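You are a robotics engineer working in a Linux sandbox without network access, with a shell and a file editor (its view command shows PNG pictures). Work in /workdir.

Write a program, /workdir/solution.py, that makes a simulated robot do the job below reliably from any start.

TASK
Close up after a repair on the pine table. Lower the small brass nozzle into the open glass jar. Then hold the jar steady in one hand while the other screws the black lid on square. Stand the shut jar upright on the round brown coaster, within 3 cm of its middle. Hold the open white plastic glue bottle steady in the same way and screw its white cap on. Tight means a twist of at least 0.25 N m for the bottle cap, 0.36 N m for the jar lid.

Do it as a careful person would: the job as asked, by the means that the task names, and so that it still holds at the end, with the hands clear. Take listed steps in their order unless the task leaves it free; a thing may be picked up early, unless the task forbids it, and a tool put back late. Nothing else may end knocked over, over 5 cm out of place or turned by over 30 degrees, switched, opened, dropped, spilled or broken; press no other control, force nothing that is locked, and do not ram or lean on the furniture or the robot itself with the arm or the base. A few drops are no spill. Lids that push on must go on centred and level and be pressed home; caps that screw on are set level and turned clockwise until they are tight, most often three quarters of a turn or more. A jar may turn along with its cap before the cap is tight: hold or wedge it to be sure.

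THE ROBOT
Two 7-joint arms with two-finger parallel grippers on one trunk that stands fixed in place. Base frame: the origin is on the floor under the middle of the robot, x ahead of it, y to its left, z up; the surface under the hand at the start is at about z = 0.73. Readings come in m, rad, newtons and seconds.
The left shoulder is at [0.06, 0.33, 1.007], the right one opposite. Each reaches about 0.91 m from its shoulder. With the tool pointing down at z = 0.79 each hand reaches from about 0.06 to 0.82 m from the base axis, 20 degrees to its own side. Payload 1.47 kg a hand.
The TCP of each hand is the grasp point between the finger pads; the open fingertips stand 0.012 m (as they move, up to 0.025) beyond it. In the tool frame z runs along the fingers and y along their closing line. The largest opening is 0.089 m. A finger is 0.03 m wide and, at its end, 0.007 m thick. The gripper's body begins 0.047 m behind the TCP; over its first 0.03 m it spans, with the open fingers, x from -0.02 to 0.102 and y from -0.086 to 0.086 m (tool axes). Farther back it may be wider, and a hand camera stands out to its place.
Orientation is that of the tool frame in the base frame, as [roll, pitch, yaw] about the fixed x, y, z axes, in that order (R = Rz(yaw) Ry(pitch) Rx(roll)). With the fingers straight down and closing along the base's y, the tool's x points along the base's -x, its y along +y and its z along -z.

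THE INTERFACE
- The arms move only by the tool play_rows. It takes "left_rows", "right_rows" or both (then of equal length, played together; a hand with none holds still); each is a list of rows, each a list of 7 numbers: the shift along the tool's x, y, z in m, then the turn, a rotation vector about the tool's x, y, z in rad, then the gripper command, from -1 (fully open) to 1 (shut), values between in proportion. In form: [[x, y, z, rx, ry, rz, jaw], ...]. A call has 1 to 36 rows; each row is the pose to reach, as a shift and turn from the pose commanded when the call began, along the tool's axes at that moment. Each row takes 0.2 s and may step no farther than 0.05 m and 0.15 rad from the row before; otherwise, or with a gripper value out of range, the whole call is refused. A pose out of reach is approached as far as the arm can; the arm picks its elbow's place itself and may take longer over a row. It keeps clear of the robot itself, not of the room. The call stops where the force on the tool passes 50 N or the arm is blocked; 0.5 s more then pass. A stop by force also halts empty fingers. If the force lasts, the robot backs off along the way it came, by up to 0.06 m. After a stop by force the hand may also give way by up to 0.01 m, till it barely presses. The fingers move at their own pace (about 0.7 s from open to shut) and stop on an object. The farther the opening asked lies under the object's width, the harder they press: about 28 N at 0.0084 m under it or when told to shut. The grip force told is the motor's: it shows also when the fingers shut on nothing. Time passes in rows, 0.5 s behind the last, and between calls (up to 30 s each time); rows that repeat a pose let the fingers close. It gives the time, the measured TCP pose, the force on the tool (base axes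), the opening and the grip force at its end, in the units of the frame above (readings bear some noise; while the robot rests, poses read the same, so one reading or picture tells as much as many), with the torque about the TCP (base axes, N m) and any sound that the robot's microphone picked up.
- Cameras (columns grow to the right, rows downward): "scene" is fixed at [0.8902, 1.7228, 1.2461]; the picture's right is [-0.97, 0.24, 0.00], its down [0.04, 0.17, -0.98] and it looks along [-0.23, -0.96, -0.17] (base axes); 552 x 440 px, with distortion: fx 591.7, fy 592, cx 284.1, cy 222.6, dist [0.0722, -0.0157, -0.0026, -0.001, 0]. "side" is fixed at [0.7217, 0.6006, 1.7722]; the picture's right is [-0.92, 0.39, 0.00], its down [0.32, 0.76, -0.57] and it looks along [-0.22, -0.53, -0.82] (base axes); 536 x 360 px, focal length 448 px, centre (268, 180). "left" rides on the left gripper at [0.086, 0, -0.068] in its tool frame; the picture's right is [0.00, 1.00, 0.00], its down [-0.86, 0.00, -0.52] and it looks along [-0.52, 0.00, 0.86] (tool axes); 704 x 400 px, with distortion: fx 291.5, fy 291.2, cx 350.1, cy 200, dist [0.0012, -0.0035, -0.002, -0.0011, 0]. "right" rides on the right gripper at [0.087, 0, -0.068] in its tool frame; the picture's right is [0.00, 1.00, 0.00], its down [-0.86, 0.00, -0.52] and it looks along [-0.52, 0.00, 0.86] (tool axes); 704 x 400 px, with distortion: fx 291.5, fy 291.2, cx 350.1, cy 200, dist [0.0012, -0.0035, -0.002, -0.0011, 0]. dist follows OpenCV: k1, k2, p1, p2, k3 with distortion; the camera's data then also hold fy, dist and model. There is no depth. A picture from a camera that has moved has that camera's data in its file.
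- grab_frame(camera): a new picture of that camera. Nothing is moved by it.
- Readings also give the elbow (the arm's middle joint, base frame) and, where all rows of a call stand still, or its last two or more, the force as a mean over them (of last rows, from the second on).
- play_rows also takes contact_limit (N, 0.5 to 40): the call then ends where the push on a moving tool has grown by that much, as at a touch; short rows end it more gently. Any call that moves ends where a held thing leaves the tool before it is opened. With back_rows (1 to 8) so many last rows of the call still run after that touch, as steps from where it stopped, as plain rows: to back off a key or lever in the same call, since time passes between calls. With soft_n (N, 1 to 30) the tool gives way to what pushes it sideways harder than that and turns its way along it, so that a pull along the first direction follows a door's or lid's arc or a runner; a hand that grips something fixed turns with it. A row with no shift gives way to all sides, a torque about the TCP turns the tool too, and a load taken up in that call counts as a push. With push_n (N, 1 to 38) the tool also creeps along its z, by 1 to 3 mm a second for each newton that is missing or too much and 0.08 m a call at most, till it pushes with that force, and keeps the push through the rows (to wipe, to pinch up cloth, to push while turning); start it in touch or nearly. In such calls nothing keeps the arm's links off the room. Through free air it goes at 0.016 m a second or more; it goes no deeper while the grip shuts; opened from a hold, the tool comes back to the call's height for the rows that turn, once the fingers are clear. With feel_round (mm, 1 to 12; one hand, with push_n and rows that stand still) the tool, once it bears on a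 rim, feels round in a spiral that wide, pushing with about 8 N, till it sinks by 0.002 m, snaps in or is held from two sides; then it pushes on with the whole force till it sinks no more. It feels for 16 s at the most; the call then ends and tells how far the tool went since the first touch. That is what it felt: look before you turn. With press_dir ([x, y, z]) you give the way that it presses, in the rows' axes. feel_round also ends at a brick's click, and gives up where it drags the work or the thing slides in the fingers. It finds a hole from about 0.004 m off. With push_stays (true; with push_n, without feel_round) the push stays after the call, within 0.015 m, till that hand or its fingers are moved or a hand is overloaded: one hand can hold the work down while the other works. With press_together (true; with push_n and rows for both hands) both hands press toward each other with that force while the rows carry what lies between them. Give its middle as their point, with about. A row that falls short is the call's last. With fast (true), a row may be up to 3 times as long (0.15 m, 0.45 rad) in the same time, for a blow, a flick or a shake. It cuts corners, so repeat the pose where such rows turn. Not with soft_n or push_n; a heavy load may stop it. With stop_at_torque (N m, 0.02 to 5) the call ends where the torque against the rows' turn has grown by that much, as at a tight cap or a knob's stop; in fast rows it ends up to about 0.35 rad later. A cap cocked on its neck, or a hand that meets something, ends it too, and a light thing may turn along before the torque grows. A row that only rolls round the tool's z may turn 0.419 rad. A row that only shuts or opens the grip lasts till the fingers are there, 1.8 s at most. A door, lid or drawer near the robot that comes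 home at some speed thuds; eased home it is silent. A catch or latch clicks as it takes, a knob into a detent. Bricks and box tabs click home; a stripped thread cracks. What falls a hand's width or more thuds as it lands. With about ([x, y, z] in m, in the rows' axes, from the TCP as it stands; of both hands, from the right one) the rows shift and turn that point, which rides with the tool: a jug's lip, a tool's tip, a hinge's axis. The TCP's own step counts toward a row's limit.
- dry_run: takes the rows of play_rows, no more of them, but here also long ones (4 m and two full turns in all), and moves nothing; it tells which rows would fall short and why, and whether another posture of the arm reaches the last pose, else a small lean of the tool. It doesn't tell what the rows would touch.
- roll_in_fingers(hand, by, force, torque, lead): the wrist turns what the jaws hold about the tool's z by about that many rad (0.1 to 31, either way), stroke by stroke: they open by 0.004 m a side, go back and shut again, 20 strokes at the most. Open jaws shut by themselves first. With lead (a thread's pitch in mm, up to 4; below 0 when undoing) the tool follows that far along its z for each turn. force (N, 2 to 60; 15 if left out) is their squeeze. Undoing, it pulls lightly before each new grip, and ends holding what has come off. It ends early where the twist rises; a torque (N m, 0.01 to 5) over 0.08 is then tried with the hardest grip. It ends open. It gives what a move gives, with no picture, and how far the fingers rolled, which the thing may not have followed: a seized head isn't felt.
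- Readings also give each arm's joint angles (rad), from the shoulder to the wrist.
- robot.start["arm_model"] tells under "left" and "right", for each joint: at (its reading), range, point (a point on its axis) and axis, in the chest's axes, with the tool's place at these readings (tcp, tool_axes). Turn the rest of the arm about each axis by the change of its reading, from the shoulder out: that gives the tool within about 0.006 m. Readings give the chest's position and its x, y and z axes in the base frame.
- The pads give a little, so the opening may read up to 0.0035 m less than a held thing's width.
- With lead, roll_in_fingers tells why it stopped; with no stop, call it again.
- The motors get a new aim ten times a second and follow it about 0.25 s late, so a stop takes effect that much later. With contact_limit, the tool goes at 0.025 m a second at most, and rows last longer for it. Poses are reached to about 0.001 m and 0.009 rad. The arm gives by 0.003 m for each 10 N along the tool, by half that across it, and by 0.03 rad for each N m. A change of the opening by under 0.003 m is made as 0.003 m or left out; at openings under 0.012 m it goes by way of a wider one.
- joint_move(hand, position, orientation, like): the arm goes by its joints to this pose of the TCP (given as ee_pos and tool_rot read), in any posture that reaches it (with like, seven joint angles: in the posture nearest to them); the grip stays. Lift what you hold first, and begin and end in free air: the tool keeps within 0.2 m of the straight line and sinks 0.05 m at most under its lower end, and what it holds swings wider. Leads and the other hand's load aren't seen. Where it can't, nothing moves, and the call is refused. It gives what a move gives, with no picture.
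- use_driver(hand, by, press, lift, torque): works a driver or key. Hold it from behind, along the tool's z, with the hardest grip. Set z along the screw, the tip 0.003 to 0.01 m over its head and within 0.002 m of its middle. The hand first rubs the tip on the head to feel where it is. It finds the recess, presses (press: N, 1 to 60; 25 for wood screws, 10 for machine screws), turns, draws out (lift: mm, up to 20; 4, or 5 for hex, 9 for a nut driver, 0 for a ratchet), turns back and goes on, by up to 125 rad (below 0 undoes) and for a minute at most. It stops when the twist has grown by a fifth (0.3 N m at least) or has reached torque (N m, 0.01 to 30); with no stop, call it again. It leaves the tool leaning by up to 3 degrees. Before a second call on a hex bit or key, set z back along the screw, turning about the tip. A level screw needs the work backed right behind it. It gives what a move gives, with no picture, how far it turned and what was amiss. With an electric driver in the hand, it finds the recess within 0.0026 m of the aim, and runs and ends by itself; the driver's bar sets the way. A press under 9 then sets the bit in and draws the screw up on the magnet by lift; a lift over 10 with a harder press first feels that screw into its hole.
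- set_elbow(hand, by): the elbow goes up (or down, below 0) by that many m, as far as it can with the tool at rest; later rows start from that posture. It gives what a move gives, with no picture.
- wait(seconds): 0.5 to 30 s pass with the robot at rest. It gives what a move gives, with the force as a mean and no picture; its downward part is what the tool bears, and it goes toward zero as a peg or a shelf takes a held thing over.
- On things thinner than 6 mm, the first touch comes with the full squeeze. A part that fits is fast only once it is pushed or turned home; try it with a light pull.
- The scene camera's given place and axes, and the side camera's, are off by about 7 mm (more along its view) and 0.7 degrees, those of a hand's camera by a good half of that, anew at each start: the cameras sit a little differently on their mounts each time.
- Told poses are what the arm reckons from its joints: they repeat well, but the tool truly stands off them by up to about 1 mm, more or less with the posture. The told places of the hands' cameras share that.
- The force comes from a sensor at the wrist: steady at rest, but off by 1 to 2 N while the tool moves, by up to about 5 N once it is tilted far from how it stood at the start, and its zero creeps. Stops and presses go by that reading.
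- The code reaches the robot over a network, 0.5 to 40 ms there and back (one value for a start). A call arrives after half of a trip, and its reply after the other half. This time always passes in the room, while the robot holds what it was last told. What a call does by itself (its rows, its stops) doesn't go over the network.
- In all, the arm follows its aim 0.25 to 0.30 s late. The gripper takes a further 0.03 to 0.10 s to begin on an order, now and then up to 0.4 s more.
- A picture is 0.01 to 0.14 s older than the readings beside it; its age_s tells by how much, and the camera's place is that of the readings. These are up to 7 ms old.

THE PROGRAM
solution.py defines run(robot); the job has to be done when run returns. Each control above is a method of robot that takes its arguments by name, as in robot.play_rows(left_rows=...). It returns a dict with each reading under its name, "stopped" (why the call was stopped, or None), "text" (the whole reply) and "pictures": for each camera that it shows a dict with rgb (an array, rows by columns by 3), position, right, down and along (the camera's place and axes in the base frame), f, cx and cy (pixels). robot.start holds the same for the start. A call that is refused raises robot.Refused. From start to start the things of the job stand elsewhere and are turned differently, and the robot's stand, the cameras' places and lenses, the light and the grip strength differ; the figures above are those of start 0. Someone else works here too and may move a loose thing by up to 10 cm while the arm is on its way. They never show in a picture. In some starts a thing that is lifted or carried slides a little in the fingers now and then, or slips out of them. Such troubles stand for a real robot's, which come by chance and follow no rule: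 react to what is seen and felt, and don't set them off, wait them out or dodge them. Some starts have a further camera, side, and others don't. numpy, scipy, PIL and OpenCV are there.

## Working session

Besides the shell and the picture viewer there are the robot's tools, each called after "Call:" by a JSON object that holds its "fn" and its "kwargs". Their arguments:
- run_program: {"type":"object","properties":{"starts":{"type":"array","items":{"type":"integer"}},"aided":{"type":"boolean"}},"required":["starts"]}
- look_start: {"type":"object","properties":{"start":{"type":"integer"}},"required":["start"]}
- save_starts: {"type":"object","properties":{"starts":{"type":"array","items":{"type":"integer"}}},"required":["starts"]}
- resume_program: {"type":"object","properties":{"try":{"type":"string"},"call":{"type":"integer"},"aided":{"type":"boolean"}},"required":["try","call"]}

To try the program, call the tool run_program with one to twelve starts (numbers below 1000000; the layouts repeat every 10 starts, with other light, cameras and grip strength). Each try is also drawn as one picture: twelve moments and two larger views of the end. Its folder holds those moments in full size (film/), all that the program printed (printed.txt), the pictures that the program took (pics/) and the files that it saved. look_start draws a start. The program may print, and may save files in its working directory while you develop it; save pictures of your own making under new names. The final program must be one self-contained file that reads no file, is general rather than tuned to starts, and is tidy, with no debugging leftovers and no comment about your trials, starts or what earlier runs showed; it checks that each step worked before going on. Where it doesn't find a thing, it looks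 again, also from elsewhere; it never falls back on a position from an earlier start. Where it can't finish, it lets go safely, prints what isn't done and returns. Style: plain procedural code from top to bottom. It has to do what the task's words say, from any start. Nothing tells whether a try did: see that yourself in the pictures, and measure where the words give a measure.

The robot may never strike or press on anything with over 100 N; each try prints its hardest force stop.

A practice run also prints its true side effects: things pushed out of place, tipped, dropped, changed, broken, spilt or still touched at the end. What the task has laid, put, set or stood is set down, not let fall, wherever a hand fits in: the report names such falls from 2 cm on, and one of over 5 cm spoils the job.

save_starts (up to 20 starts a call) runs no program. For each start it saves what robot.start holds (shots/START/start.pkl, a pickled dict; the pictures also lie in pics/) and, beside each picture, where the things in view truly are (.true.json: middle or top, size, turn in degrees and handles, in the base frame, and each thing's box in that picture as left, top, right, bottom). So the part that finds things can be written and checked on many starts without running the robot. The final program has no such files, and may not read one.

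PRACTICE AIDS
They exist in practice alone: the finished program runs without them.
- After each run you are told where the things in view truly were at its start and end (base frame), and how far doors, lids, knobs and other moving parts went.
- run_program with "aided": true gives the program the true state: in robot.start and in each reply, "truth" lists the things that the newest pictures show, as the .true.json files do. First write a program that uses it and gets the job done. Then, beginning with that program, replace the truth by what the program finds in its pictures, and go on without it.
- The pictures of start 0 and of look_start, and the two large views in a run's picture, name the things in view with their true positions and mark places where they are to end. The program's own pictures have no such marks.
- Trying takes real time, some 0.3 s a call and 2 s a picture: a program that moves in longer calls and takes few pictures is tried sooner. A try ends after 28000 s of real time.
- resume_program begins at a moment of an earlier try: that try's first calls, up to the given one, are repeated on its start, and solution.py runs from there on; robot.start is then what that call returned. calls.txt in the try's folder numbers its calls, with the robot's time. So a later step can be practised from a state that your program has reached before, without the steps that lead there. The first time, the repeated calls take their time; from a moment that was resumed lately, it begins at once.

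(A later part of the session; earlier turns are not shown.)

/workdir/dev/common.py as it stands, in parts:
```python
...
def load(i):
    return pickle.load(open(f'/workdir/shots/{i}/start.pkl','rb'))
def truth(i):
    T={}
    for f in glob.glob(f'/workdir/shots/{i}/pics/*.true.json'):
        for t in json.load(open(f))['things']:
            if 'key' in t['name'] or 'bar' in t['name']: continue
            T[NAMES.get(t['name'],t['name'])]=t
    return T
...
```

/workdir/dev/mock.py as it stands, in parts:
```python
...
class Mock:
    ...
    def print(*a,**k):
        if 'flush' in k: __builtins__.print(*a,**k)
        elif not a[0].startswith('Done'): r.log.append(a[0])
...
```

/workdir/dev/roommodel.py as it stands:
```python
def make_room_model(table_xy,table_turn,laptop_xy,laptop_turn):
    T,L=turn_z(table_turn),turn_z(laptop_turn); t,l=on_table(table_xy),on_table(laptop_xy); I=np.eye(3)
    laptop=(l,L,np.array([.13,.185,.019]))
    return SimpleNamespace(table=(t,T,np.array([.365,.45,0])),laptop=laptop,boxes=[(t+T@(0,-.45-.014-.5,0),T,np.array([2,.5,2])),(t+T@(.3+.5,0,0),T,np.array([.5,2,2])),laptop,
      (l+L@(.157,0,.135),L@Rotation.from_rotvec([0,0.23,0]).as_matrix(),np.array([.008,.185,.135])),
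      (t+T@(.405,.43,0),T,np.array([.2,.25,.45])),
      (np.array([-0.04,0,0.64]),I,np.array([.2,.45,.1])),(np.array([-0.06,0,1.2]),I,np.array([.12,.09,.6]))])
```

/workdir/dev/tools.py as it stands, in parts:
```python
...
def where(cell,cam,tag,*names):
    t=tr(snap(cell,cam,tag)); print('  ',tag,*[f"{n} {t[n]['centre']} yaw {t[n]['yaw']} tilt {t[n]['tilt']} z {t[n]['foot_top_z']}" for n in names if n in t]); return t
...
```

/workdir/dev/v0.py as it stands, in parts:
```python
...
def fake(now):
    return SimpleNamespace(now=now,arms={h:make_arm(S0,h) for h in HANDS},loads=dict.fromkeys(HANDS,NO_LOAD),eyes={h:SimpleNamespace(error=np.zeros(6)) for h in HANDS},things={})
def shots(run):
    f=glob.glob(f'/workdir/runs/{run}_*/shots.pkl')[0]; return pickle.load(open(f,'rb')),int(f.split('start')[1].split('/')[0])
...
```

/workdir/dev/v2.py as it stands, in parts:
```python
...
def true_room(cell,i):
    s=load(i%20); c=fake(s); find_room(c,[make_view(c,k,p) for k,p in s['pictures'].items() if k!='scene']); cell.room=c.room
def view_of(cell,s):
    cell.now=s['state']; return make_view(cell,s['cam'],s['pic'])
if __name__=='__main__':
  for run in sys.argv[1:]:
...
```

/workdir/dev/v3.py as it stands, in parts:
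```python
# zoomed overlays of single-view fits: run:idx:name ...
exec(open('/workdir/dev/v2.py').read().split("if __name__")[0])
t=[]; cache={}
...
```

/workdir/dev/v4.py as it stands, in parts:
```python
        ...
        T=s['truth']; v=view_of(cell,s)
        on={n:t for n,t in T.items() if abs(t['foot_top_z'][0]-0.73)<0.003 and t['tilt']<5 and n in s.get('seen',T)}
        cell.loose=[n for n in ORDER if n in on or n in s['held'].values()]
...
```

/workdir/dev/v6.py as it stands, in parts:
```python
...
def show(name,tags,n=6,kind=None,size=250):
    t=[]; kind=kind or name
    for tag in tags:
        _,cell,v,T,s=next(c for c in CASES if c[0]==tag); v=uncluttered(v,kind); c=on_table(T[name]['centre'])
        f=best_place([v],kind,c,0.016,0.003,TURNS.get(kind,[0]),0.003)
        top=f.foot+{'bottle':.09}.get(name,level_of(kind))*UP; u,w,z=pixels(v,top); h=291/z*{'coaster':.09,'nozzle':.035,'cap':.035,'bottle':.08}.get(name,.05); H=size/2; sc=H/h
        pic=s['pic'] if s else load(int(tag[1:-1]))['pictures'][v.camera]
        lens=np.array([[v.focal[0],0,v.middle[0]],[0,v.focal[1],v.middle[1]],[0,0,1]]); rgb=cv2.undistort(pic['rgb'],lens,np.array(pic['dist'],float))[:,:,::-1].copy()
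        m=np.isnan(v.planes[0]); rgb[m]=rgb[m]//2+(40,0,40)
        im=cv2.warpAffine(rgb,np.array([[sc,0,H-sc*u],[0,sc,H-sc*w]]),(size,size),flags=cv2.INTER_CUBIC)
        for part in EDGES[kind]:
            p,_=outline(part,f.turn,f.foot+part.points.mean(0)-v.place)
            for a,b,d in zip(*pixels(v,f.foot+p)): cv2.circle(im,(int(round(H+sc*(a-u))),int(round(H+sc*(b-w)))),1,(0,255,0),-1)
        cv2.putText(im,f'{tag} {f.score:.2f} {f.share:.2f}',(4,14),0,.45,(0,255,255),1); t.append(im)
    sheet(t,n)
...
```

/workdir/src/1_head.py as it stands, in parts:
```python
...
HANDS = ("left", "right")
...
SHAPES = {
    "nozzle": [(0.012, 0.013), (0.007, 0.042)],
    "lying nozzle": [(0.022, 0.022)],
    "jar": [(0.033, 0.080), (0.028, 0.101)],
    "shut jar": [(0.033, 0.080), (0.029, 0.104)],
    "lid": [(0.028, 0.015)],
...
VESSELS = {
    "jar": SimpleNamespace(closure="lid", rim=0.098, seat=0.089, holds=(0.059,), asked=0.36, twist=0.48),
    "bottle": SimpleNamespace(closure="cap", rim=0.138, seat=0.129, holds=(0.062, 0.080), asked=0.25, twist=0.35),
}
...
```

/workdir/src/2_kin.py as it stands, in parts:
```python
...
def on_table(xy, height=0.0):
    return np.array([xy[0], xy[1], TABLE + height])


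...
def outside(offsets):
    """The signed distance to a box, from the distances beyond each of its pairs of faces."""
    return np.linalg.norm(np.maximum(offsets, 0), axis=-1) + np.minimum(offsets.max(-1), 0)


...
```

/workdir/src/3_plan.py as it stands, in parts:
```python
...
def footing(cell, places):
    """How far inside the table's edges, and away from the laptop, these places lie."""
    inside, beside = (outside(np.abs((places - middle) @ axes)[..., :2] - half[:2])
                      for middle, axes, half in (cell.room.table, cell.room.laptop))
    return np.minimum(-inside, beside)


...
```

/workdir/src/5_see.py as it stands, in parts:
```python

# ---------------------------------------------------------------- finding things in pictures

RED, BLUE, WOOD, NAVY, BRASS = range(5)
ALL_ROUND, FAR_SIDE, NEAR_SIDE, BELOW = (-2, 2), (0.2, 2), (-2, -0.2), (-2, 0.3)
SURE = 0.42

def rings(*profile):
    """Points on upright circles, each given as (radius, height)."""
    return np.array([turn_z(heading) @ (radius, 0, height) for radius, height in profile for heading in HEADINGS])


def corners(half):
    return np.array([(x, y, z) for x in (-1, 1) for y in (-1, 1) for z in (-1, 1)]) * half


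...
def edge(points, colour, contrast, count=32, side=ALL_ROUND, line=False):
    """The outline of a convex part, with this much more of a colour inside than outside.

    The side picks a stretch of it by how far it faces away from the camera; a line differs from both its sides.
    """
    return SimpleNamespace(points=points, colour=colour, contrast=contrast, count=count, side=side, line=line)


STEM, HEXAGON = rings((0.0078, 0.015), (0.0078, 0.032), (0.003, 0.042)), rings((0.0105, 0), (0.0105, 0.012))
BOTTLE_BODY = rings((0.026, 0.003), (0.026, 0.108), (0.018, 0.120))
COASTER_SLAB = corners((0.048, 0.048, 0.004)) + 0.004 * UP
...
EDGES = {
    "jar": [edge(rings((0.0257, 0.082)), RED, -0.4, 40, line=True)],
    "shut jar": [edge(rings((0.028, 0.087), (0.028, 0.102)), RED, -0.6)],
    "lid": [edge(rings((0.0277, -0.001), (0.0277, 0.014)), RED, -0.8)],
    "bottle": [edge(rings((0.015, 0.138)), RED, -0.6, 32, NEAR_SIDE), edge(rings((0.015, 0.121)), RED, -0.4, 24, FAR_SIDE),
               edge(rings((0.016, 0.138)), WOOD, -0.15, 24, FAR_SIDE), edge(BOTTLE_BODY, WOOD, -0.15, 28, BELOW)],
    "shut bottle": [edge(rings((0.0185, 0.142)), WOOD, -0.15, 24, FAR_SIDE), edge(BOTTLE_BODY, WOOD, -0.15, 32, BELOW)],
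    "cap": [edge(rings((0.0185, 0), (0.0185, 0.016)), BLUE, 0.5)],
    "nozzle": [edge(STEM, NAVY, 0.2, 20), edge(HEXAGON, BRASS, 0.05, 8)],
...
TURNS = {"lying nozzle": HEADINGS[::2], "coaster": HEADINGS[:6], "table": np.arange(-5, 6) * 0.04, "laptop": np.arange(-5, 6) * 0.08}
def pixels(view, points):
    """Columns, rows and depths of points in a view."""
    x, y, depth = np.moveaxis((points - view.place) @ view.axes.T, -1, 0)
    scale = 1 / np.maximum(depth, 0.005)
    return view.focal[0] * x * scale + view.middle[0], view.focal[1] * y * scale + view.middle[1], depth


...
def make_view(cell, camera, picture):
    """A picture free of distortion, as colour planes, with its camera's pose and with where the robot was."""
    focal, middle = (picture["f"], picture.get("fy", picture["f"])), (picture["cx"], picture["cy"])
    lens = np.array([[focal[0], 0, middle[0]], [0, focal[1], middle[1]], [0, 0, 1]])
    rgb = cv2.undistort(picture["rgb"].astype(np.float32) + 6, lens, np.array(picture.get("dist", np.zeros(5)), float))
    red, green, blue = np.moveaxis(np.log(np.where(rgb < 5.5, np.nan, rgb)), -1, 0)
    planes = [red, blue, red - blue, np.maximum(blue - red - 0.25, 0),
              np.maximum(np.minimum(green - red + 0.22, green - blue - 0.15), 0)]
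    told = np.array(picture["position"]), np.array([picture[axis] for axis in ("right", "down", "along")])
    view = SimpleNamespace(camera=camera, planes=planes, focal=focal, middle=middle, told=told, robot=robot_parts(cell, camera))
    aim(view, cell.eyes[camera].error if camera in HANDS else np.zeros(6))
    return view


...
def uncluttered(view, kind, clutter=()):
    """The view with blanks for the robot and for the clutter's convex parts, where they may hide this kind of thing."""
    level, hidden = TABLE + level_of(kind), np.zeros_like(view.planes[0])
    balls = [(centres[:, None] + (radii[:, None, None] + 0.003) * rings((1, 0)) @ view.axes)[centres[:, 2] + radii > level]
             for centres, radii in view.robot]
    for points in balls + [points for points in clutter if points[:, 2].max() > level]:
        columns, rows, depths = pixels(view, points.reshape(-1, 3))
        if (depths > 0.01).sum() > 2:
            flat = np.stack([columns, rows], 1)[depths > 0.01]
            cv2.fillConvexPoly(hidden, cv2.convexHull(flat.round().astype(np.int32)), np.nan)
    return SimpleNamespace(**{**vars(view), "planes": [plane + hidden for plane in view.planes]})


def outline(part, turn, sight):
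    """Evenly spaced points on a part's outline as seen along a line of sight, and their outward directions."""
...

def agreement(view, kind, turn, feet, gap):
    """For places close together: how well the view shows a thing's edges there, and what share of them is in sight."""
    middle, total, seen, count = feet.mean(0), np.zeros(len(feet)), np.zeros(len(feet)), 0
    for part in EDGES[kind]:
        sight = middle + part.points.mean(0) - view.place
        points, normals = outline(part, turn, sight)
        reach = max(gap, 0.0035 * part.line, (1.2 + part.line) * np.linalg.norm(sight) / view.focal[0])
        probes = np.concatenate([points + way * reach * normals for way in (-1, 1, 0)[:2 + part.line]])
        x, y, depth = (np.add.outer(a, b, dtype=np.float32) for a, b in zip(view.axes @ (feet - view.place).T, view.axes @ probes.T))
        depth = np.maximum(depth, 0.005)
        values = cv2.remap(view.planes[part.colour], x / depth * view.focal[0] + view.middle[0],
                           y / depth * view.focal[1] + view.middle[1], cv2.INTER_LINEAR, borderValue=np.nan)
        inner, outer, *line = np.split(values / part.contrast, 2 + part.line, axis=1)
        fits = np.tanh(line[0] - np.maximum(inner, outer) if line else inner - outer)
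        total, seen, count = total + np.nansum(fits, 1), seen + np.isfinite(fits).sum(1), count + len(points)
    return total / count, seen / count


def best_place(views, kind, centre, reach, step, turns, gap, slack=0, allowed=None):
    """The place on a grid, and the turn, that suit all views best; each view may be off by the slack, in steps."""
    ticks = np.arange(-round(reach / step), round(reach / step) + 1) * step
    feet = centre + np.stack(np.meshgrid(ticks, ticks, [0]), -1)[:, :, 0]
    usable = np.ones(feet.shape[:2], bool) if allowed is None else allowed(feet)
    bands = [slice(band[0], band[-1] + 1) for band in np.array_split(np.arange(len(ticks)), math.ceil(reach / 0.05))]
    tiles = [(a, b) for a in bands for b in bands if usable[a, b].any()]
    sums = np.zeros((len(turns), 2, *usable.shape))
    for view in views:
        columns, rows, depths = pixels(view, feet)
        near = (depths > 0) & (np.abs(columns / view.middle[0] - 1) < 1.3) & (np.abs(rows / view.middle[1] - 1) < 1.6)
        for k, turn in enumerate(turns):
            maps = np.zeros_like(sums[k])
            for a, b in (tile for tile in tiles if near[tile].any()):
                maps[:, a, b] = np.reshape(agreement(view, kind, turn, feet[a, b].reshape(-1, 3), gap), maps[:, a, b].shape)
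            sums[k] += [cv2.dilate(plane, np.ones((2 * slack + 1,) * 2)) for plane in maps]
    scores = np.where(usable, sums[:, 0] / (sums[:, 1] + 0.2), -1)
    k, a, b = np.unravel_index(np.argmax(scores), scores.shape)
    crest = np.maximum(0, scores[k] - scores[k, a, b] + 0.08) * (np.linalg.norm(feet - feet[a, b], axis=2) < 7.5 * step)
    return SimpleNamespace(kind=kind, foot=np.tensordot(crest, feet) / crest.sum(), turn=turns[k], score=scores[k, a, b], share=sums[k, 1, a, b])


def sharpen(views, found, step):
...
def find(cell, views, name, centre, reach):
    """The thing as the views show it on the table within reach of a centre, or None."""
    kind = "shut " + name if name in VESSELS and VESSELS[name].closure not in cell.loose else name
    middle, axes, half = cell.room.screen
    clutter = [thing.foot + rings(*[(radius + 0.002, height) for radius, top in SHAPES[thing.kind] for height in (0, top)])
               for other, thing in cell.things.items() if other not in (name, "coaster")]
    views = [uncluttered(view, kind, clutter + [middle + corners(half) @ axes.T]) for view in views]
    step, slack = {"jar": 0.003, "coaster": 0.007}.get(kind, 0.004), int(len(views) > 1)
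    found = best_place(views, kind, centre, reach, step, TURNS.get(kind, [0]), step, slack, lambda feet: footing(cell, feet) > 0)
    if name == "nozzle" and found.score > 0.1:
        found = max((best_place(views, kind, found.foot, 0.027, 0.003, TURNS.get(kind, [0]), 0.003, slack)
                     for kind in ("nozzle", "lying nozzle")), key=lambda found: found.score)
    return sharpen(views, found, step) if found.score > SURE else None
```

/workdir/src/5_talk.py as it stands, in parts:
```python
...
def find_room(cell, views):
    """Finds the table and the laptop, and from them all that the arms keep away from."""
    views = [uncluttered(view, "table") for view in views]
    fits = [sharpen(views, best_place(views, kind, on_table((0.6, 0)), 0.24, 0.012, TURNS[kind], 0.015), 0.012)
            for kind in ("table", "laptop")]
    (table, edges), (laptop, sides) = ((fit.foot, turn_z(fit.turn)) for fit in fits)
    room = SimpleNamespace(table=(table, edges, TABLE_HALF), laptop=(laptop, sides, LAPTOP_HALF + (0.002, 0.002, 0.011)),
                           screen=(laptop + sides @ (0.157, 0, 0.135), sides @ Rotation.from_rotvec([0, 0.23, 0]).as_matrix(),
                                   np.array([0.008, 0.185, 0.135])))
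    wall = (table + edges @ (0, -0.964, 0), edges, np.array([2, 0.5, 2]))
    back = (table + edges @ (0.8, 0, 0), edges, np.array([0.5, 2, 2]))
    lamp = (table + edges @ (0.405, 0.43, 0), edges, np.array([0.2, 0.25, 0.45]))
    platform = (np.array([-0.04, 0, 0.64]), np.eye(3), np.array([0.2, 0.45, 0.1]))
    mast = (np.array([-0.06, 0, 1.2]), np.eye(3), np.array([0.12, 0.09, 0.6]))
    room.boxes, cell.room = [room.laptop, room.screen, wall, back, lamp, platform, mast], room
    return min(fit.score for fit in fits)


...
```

View /workdir/dev/a.png

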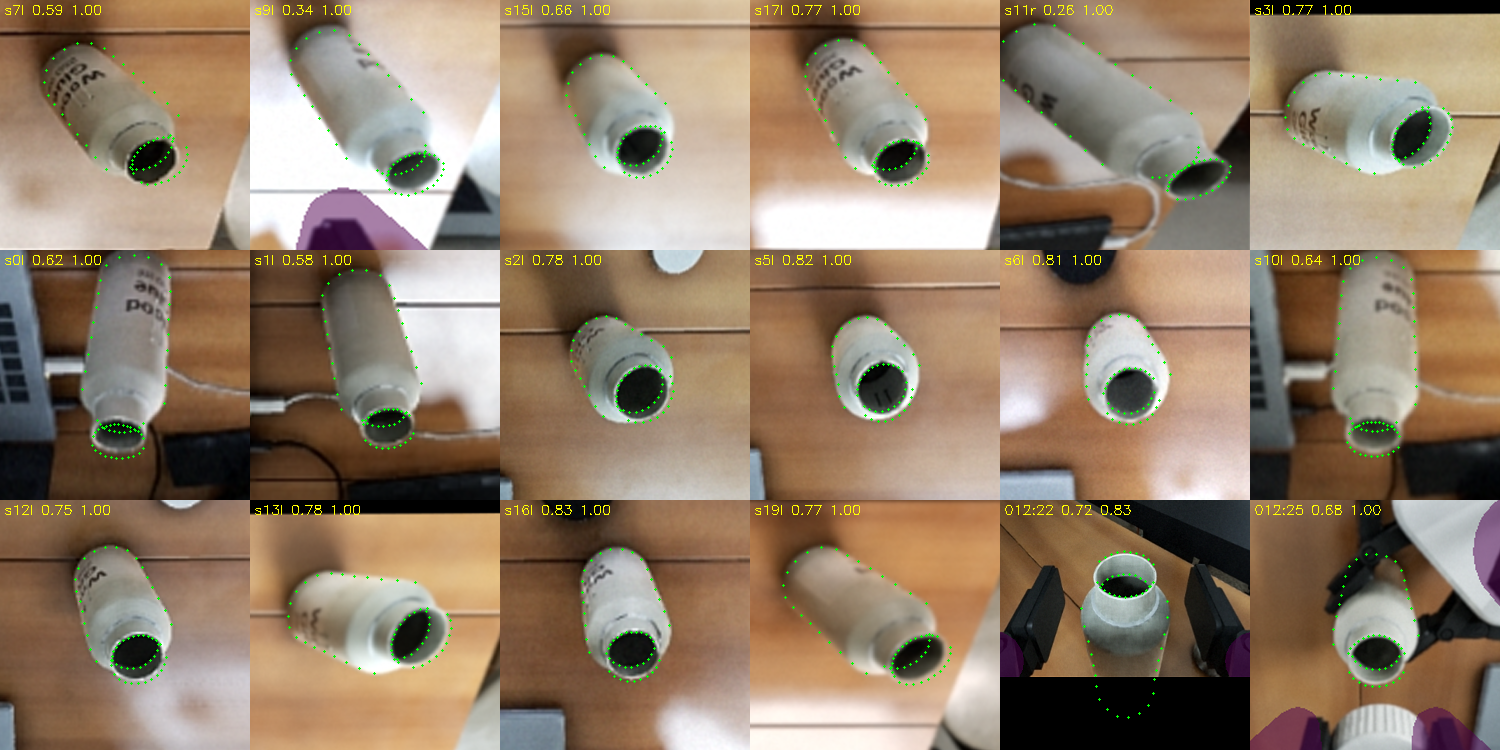

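```bash
cd /workdir; python - <<'E'
f='src/5_see.py'
s=open(f).read()
s=s.replace('RED, BLUE, WOOD, NAVY, BRASS','RED, PALE, WOOD, NAVY, BRASS').replace('planes = [red, blue, red - blue,','planes = [red, blue - np.maximum(red - blue, 0), red - blue,')
s=s.replace('edge(rings((0.015, 0.138)), RED, -0.6, 32, NEAR_SIDE)','edge(rings((0.015, 0.138)), PALE, -0.8, 32, NEAR_SIDE)')
s=s.replace('(0.0185, 0.016)), BLUE, 0.5)','(0.0185, 0.017)), PALE, 0.8)')
s=s.replace('"lid": [edge(rings((0.0277, -0.001), (0.0277, 0.014)), RED, -0.8)],','"lid": [edge(LID_DISC, RED, -0.8), edge(LID_DISC, WOOD, -0.25, 16)],')
s=s.replace('BOTTLE_BODY = ','LID_DISC = rings((0.0277, -0.001), (0.0277, 0.014))\nBOTTLE_BODY = ')
s=s.replace('RED, -0.4, 40, line','RED, -0.3, 36, line')
s=s.replace('clutter + [middle','clutter + [middle').replace('''    """The view with blanks for the robot and for the clutter's convex parts, where they may hide this kind of thing."""''','''    """The view with blanks for the clutter's convex parts, and for the robot where it may hide this kind of thing."""''')
s=s.replace('balls + [points for points in clutter if points[:, 2].max() > level]:','balls + list(clutter):')
a=s.index('def agreement(')
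s=s[:a]+'''def agreement(view, kind, turn, feet, gap):
    """For places close together: how well the view shows a thing's edges there, and what share of them is in sight."""
    middle, total, seen, count = feet.mean(0), np.zeros(len(feet)), np.zeros(len(feet)), 0
    for part in EDGES[kind]:
        sight = middle + part.points.mean(0) - view.place
        points, normals = outline(part, turn, sight)
        reach = max(gap, 1.3 * np.linalg.norm(sight) / view.focal[0])
        ways = (-reach - 0.002, reach + 0.002, -0.4 * gap, 0.4 * gap) if part.line else (-reach, reach)
        probes = np.concatenate([points + way * normals for way in ways])
        x, y, depth = (np.add.outer(a, b, dtype=np.float32) for a, b in zip(view.axes @ (feet - view.place).T, view.axes @ probes.T))
        depth = np.maximum(depth, 0.005)
        values = cv2.remap(view.planes[part.colour], x / depth * view.focal[0] + view.middle[0],
                           y / depth * view.focal[1] + view.middle[1], cv2.INTER_LINEAR, borderValue=np.nan)
        inner, outer, *line = np.split(values / part.contrast, len(ways), axis=1)
        fits = np.tanh(np.maximum(*line) - np.maximum(inner, outer) if line else inner - outer)
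        total, seen, count = total + np.nansum(fits, 1), seen + np.isfinite(fits).sum(1), count + len(points)
    return total / count, seen / count


def best_places(views, kind, centre, reach, step, turns, gap, allowed=None):
    """Yields the places on a grid, with their turns, that suit the views best; the views may disagree by a step."""
    ticks = np.arange(-round(reach / step), round(reach / step) + 1) * step
    feet = centre + np.stack(np.meshgrid(ticks, ticks, [0]), -1)[:, :, 0]
    usable = np.ones(feet.shape[:2], bool) if allowed is None else allowed(feet)
    bands = [slice(band[0], band[-1] + 1) for band in np.array_split(np.arange(len(ticks)), math.ceil(reach / 0.05))]
    tiles = [(a, b) for a in bands for b in bands if usable[a, b].any()]
    sums = np.zeros((len(turns), 2, *usable.shape))
    for view in views:
        columns, rows, depths = pixels(view, feet)
        near = (depths > 0) & (np.abs(columns / view.middle[0] - 1) < 1.3) & (np.abs(rows / view.middle[1] - 1) < 1.8)
        for k, turn in enumerate(turns):
            maps = np.zeros_like(sums[k])
            for a, b in (tile for tile in tiles if near[tile].any() or kind == "table"):
                maps[:, a, b] = np.reshape(agreement(view, kind, turn, feet[a, b].reshape(-1, 3), gap), maps[:, a, b].shape)
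            sums[k] += [cv2.dilate(plane, None) for plane in maps] if len(views) > 1 else maps
    scores = np.where(usable, sums[:, 0] / (sums[:, 1] + DOUBT), -1)
    while True:
        k, a, b = np.unravel_index(np.argmax(scores), scores.shape)
        away = np.linalg.norm(feet - feet[a, b], axis=2)
        crest = np.maximum(0, scores[k] - scores[k, a, b] + 0.08) * (away < 7.5 * step)
        yield SimpleNamespace(kind=kind, foot=np.tensordot(crest, feet) / crest.sum(), turn=turns[k],
                              score=scores[k, a, b], share=sums[k, 1, a, b])
        scores[:, away < 0.03] = -1


def sharpen(views, found, step):
    """Narrows down a place that was found on a grid with this step; the score is that of the first narrowing."""
    spread = np.diff(TURNS[found.kind][:2])[0] * np.linspace(-2, 2, 5) if found.kind in TURNS else np.zeros(1)
    fits = [found]
    for shrink in (3, 10):
        fits.append(next(best_places(views, found.kind, fits[-1].foot, 7 * step / shrink, step / shrink,
                                     fits[-1].turn + spread / shrink, 2 * step / shrink + 0.0007)))
    return SimpleNamespace(**{**vars(fits[1]), "foot": fits[2].foot, "turn": fits[2].turn})


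def confirm(views, found, step):
    """A place measured in each view by itself, with the views' findings pooled."""
    fits = [sharpen([view], found, step) for view in views]
    weights = np.array([max(fit.score, 0) ** 3 * fit.share for fit in fits]) + 1e-9
    share = sum(fit.share for fit in fits)
    return SimpleNamespace(kind=found.kind, foot=np.average([fit.foot for fit in fits], 0, weights), share=share,
                           turn=fits[np.argmax(weights)].turn,
                           score=sum(fit.score * (fit.share + DOUBT) for fit in fits) / (share + DOUBT))


def find(cell, views, kinds, centre, reach):
    """The likeliest place of a thing on the table within reach of a centre, as one of these kinds, with its score."""
    middle, axes, half = cell.room.screen
    clutter = [thing.foot + rings(*[(radius + 0.002, height) for radius, top in SHAPES[thing.kind] for height in (0, top)])
               for name, thing in cell.things.items() if name not in (kinds[0].split()[-1], "coaster")]
    views = [uncluttered(view, kinds[0], clutter + [middle + corners(half) @ axes.T]) for view in views]
    step = {"jar": 0.003, "coaster": 0.007}.get(kinds[0], 0.004)
    hints = best_places(views, kinds[0], centre, reach, step, TURNS.get(kinds[0], [0]), step, lambda feet: footing(cell, feet) > 0)
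    hints = [next(hints) for _ in range(3 if reach > 0.03 else 1)]
    hints = [hint for hint in hints if hint.score >= hints[0].score - 0.2]
    hints += [next(best_places(views, kind, hint.foot, 0.028, step, TURNS.get(kind, [0]), step)) for hint in hints for kind in kinds[1:]]
    return max((confirm(views, hint, step) for hint in hints), key=lambda found: found.score)
'''
s=s.replace('SURE = 0.42','DOUBT = 0.3  # a score counts this share of unseen edges against a find\nSURE = 0.42')
open(f,'w').write(s)
f='src/3_plan.py'
s=open(f).read()
s=s.replace('''    """How far inside the table's edges, and away from the laptop, these places lie."""
    inside, beside = (outside(np.abs((places - middle) @ axes)[..., :2] - half[:2])
                      for middle, axes, half in (cell.room.table, cell.room.laptop))
    return np.minimum(-inside, beside)''','''    """How far inside the table's edges, and away from the laptop and the lamp's corner, these places lie."""
    inside, *beside = (outside(np.abs((places - middle) @ axes)[..., :2] - half[:2])
                       for middle, axes, half in (cell.room.table, cell.room.laptop, cell.room.corner))
    return np.minimum(-inside, np.minimum(*beside))''')
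open(f,'w').write(s)
f='src/5_talk.py'
s=open(f).read()
s=s.replace('best_place(views, kind, on_table((0.6, 0)), 0.24, 0.012, TURNS[kind], 0.015), 0.012)','next(best_places(views, kind, on_table((0.6, 0)), 0.24, 0.012, TURNS[kind], 0.015)), 0.012)')
s=s.replace('''                           screen=''','''                           corner=(table + edges @ (0.34, 0.36, 0), edges, np.array([0.2, 0.25, 0])),
                           screen=''')
open(f,'w').write(s)
E
cat > dev/v5.py <<'E'
# true score against best false score, per single view
exec(open('/workdir/dev/v2.py').read().split("if __name__")[0])
import os
ORDER=['lid','bottle','jar','coaster','cap','nozzle']
def cases():
    for i in range(int(os.environ.get('N',20))):
        s=load(i); cell=fake(s); true_room(cell,i); T={**truth(i%10),**truth(i%10+10)}
        for h in HANDS: yield f's{i}{h[0]}',cell,make_view(cell,h,s['pictures'][h]),T,None
    for run in RUNS:
        sh,i=shots(run); cell=fake(None); true_room(cell,i)
        for k,s in enumerate(sh):
            if s['cam'] in HANDS and (k<11 or s['tag']!='survey' or run>'011'):
                yield f'{run}:{k}',cell,view_of(cell,s),s['truth'],s
RUNS=os.environ.get('RUNS','012,011').split(',')
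CASES=list(cases()); _footing=footing
def stats(name,false=True):
    global footing
    tr,fa=[],[]
    for tag,cell,v,T,s in CASES:
        if name not in T or abs(T[name]['foot_top_z'][0]-.73)>.003 or T[name]['tilt']>5: continue
        if name in VESSELS and VESSELS[name].closure in T and T[VESSELS[name].closure]['centre'][2]>0.78 and VESSELS[name].closure not in s['held'].values(): continue
        if s and s['tag']!=name and any(s['held'].values()): continue
        c=on_table(T[name]['centre'])
        cell.things={n:SimpleNamespace(kind=n,foot=on_table(T[n]['centre'])) for n in ORDER[:ORDER.index(name)] if n in T and abs(T[n]['foot_top_z'][0]-.73)<.003}
        f=find(cell,[v],[name],c,0.016)
        if f.share>0.75: tr.append((round(f.score,2),tag))
        if false:
            footing=lambda cell,p:np.minimum(_footing(cell,p),np.linalg.norm(p-c,axis=-1)-(0.1 if name in('coaster','bottle') else 0.045))
            g=find(cell,[v],[name],cell.room.table[0],0.45); footing=_footing
            fa.append((round(g.score,2),round(g.share,1),tag,g.foot[:2].round(2).tolist()))
    tr.sort(); fa.sort(reverse=True)
    print(name,len(tr),'true median',np.median([t[0] for t in tr]),'low',[(float(a),b) for a,b in tr[:6]])
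    if false: print('    false',[(float(a),float(b),c,d) for a,b,c,d in fa[:6]],flush=True)
exec(sys.argv[1])
E
sed -i 's/best_place(\[v\],kind,c,0.016,0.003,TURNS.get(kind,\[0\]),0.003)/sharpen([v],next(best_places([v],kind,c,0.016,0.003,TURNS.get(kind,[0]),0.003)),0.003)/' dev/v6.py
(OMP_NUM_THREADS=1 python dev/v5.py "[stats(n) for n in ('bottle','jar','lid')]" > /tmp/a.txt 2>&1 & OMP_NUM_THREADS=1 python dev/v5.py "[stats(n) for n in ('coaster','cap','nozzle')]" > /tmp/b.txt 2>&1; wait); cat /tmp/a.txt /tmp/b.txt
```

```text
bottle 26 true median 0.685 low [(0.22, 's1r'), (0.23, 's11r'), (0.32, 's9l'), (0.54, 's1l'), (0.54, 's5r'), (0.54, 's7l')]
    false [(0.45, 0.9, 's19l', [0.63, 0.16]), (0.43, 1.0, 's8r', [0.46, -0.22]), (0.42, 1.0, 's1l', [0.4, -0.02]), (0.41, 0.8, 's4l', [0.58, 0.2]), (0.41, 0.3, 's9l', [0.32, -0.27]), (0.41, 0.3, '012:15', [0.34, -0.05])]
jar 57 true median 0.76 low [(0.53, '012:17'), (0.55, '012:12'), (0.6, 's4r'), (0.64, 's12r'), (0.64, 's13r'), (0.64, 's14r')]
    false [(0.48, 0.3, '012:16', [0.4, 0.07]), (0.45, 0.7, '011:7', [0.67, 0.2]), (0.43, 0.2, '012:10', [0.72, -0.27]), (0.41, 0.6, '012:1', [0.39, -0.07]), (0.4, 0.3, '011:21', [0.37, -0.17]), (0.39, 0.5, 's6r', [0.59, 0.43])]
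lid 43 true median 0.74 low [(0.66, '012:2'), (0.69, '012:6'), (0.69, 's10r'), (0.7, 's19l'), (0.71, '012:5'), (0.71, '012:7')]
    false [(0.47, 0.4, '012:10', [0.95, -0.25]), (0.46, 0.3, 's10r', [0.71, -0.36]), (0.44, 0.3, '012:2', [0.24, -0.11]), (0.44, 0.2, '011:5', [0.32, -0.29]), (0.43, 0.8, 's13l', [0.82, -0.44]), (0.42, 0.2, 's14l', [0.71, -0.24])]
coaster 27 true median 0.7 low [(0.58, 's2r'), (0.59, 's17r'), (0.64, 's19r'), (0.65, '012:18'), (0.65, 's9r'), (0.66, '012:19')]
    false [(0.53, 0.4, 's13l', [0.85, -0.42]), (0.51, 0.3, '012:10', [0.97, -0.27]), (0.46, 0.5, 's3l', [0.85, -0.43]), (0.44, 0.3, 's10r', [0.76, -0.38]), (0.43, 0.4, '011:5', [0.29, -0.27]), (0.43, 0.2, 's5r', [0.81, -0.19])]
cap 25 true median 0.7 low [(0.51, '011:8'), (0.56, 's10r'), (0.61, 's16r'), (0.62, '011:4'), (0.62, 's19r'), (0.64, '012:13')]
    false [(0.59, 1.0, 's11r', [0.47, -0.14]), (0.56, 1.0, '012:19', [0.74, -0.38]), (0.56, 0.6, 's4l', [0.79, -0.37]), (0.55, 1.0, '012:18', [0.74, -0.39]), (0.54, 1.0, 's11l', [0.46, 0.12]), (0.54, 0.6, '011:20', [0.65, -0.35])]
nozzle 45 true median 0.61 low [(0.31, '012:1'), (0.46, 's19r'), (0.52, 's19l'), (0.54, 's5l'), (0.55, 's2r'), (0.56, '012:7')]
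    false [(0.32, 1.0, 's3l', [0.6, 0.39]), (0.28, 1.0, 's4l', [0.63, 0.43]), (0.25, 1.0, 's12l', [0.6, 0.44]), (0.25, 0.1, '012:0', [0.23, -0.04]), (0.24, 0.1, 's14l', [0.43, -0.26]), (0.23, 0.1, '012:8', [0.23, -0.14])]
```

```bash
cd /workdir; ls -la . src dev runs; cat build.sh; wc -l src/*.py
```

```text
.:
total 96
drwxr-xr-x  8 agent agent  4096 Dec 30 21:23 .
drwxr-xr-x 22 root  root   4096 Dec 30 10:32 ..
-rwxr-xr-x  1 agent agent   179 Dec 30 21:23 build.sh
drwxr-xr-x  2 agent agent  4096 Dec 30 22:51 dev
drwxr-xr-x  2 agent agent  4096 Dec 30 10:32 pics
drwxr-xr-x 13 agent agent  4096 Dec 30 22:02 runs
drwxr-xr-x 22 agent agent  4096 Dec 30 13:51 shots
-rw-r--r--  1 agent agent 57538 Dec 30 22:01 solution.py
drwxr-xr-x  2 agent agent  4096 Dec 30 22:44 src
drwxr-xr-x  3 agent agent  4096 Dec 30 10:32 start0

dev:
total 14496
drwxr-xr-x 2 agent agent    4096 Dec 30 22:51 .
drwxr-xr-x 8 agent agent    4096 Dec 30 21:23 ..
-rw-r--r-- 1 agent agent 1346474 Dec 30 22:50 a.png
-rw-r--r-- 1 agent agent    3142 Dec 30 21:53 aid.py
-rw-r--r-- 1 agent agent 2351725 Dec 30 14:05 b.png
-rw-r--r-- 1 agent agent    2783 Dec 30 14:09 common.py
-rw-r--r-- 1 agent agent    1481 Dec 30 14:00 e1.py
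-rw-r--r-- 1 agent agent    1823 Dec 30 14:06 e2.py
-rw-r--r-- 1 agent agent    5098 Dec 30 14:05 k.py
-rw-r--r-- 1 agent agent    3125 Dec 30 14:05 kin0.py
-rw-r--r-- 1 agent agent    1973 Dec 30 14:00 lib0.py
-rw-r--r-- 1 agent agent    2972 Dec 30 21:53 log.py
-rw-r--r-- 1 agent agent    6152 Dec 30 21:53 mock.py
-rw-r--r-- 1 agent agent    1101 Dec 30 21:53 mockeyes.py
-rw-r--r-- 1 agent agent    2280 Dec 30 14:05 overlay.py
-rw-r--r-- 1 agent agent     649 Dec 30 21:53 roommodel.py
-rw-r--r-- 1 agent agent     742 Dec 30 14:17 sheet.py
-rw-r--r-- 1 agent agent 2503385 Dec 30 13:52 sheet_left.png
-rw-r--r-- 1 agent agent 2267526 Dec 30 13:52 sheet_right.png
-rw-r--r-- 1 agent agent 3107303 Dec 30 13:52 sheet_scene.png
-rw-r--r-- 1 agent agent 3121448 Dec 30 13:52 sheet_side.png
-rw-r--r-- 1 agent agent    2242 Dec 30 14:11 study.py
-rw-r--r-- 1 agent agent    3835 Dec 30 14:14 t1.py
-rw-r--r-- 1 agent agent    1491 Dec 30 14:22 t2.py
-rw-r--r-- 1 agent agent    3496 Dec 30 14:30 t3.py
-rw-r--r-- 1 agent agent    1094 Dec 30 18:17 t4.py
-rw-r--r-- 1 agent agent     410 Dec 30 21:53 t5.py
-rw-r--r-- 1 agent agent    2392 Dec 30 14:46 tools.py
-rw-r--r-- 1 agent agent    1486 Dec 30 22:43 v0.py
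-rw-r--r-- 1 agent agent     796 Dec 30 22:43 v1.py
-rw-r--r-- 1 agent agent    1367 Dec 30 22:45 v2.py
-rw-r--r-- 1 agent agent    1410 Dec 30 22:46 v3.py
-rw-r--r-- 1 agent agent    2138 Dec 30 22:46 v4.py
-rw-r--r-- 1 agent agent    2086 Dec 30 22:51 v5.py
-rw-r--r-- 1 agent agent    1327 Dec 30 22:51 v6.py
-rw-r--r-- 1 agent agent     807 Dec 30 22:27 zoom.py

runs:
total 52
drwxr-xr-x 13 agent agent 4096 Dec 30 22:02 .
drwxr-xr-x  8 agent agent 4096 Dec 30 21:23 ..
drwxr-xr-x  4 agent agent 4096 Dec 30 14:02 002_start0
drwxr-xr-x  4 agent agent 4096 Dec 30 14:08 003_start0
drwxr-xr-x  4 agent agent 4096 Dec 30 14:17 004_start0
drwxr-xr-x  4 agent agent 4096 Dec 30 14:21 005_start0
drwxr-xr-x  4 agent agent 4096 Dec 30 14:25 006_start0
drwxr-xr-x  4 agent agent 4096 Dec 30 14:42 007_start0
drwxr-xr-x  4 agent agent 4096 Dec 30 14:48 008_start0
drwxr-xr-x  4 agent agent 4096 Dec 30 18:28 009_start0
drwxr-xr-x  4 agent agent 4096 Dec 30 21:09 010_start1
drwxr-xr-x  4 agent agent 4096 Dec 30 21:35 011_start1
drwxr-xr-x  4 agent agent 4096 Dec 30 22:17 012_start2

src:
total 96
drwxr-xr-x 2 agent agent  4096 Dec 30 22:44 .
drwxr-xr-x 8 agent agent  4096 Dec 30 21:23 ..
-rw-r--r-- 1 agent agent  3794 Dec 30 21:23 1_head.py
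-rw-r--r-- 1 agent agent  8938 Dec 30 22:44 2_kin.py
-rw-r--r-- 1 agent agent  8953 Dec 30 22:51 3_plan.py
-rw-r--r-- 1 agent agent  6478 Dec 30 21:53 4_move.py
-rw-r--r-- 1 agent agent 12476 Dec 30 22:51 5_see.py
-rw-r--r-- 1 agent agent  5210 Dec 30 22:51 5_talk.py
-rw-r--r-- 1 agent agent  8848 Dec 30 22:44 6_handle.py
-rw-r--r-- 1 agent agent 10948 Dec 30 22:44 7_task.py
-rw-r--r-- 1 agent agent  2095 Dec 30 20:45 8_run.py
#!/bin/bash
cd /workdir
case $1 in
aid) cat src/[1-8]*.py dev/roommodel.py dev/aid.py dev/log.py > solution.py;;
esac
python -c "import ast;ast.parse(open('solution.py').read())"
   83 src/1_head.py
  172 src/2_kin.py
  164 src/3_plan.py
  139 src/4_move.py
  210 src/5_see.py
   91 src/5_talk.py
  196 src/6_handle.py
  224 src/7_task.py
   47 src/8_run.py
 1326 total
```

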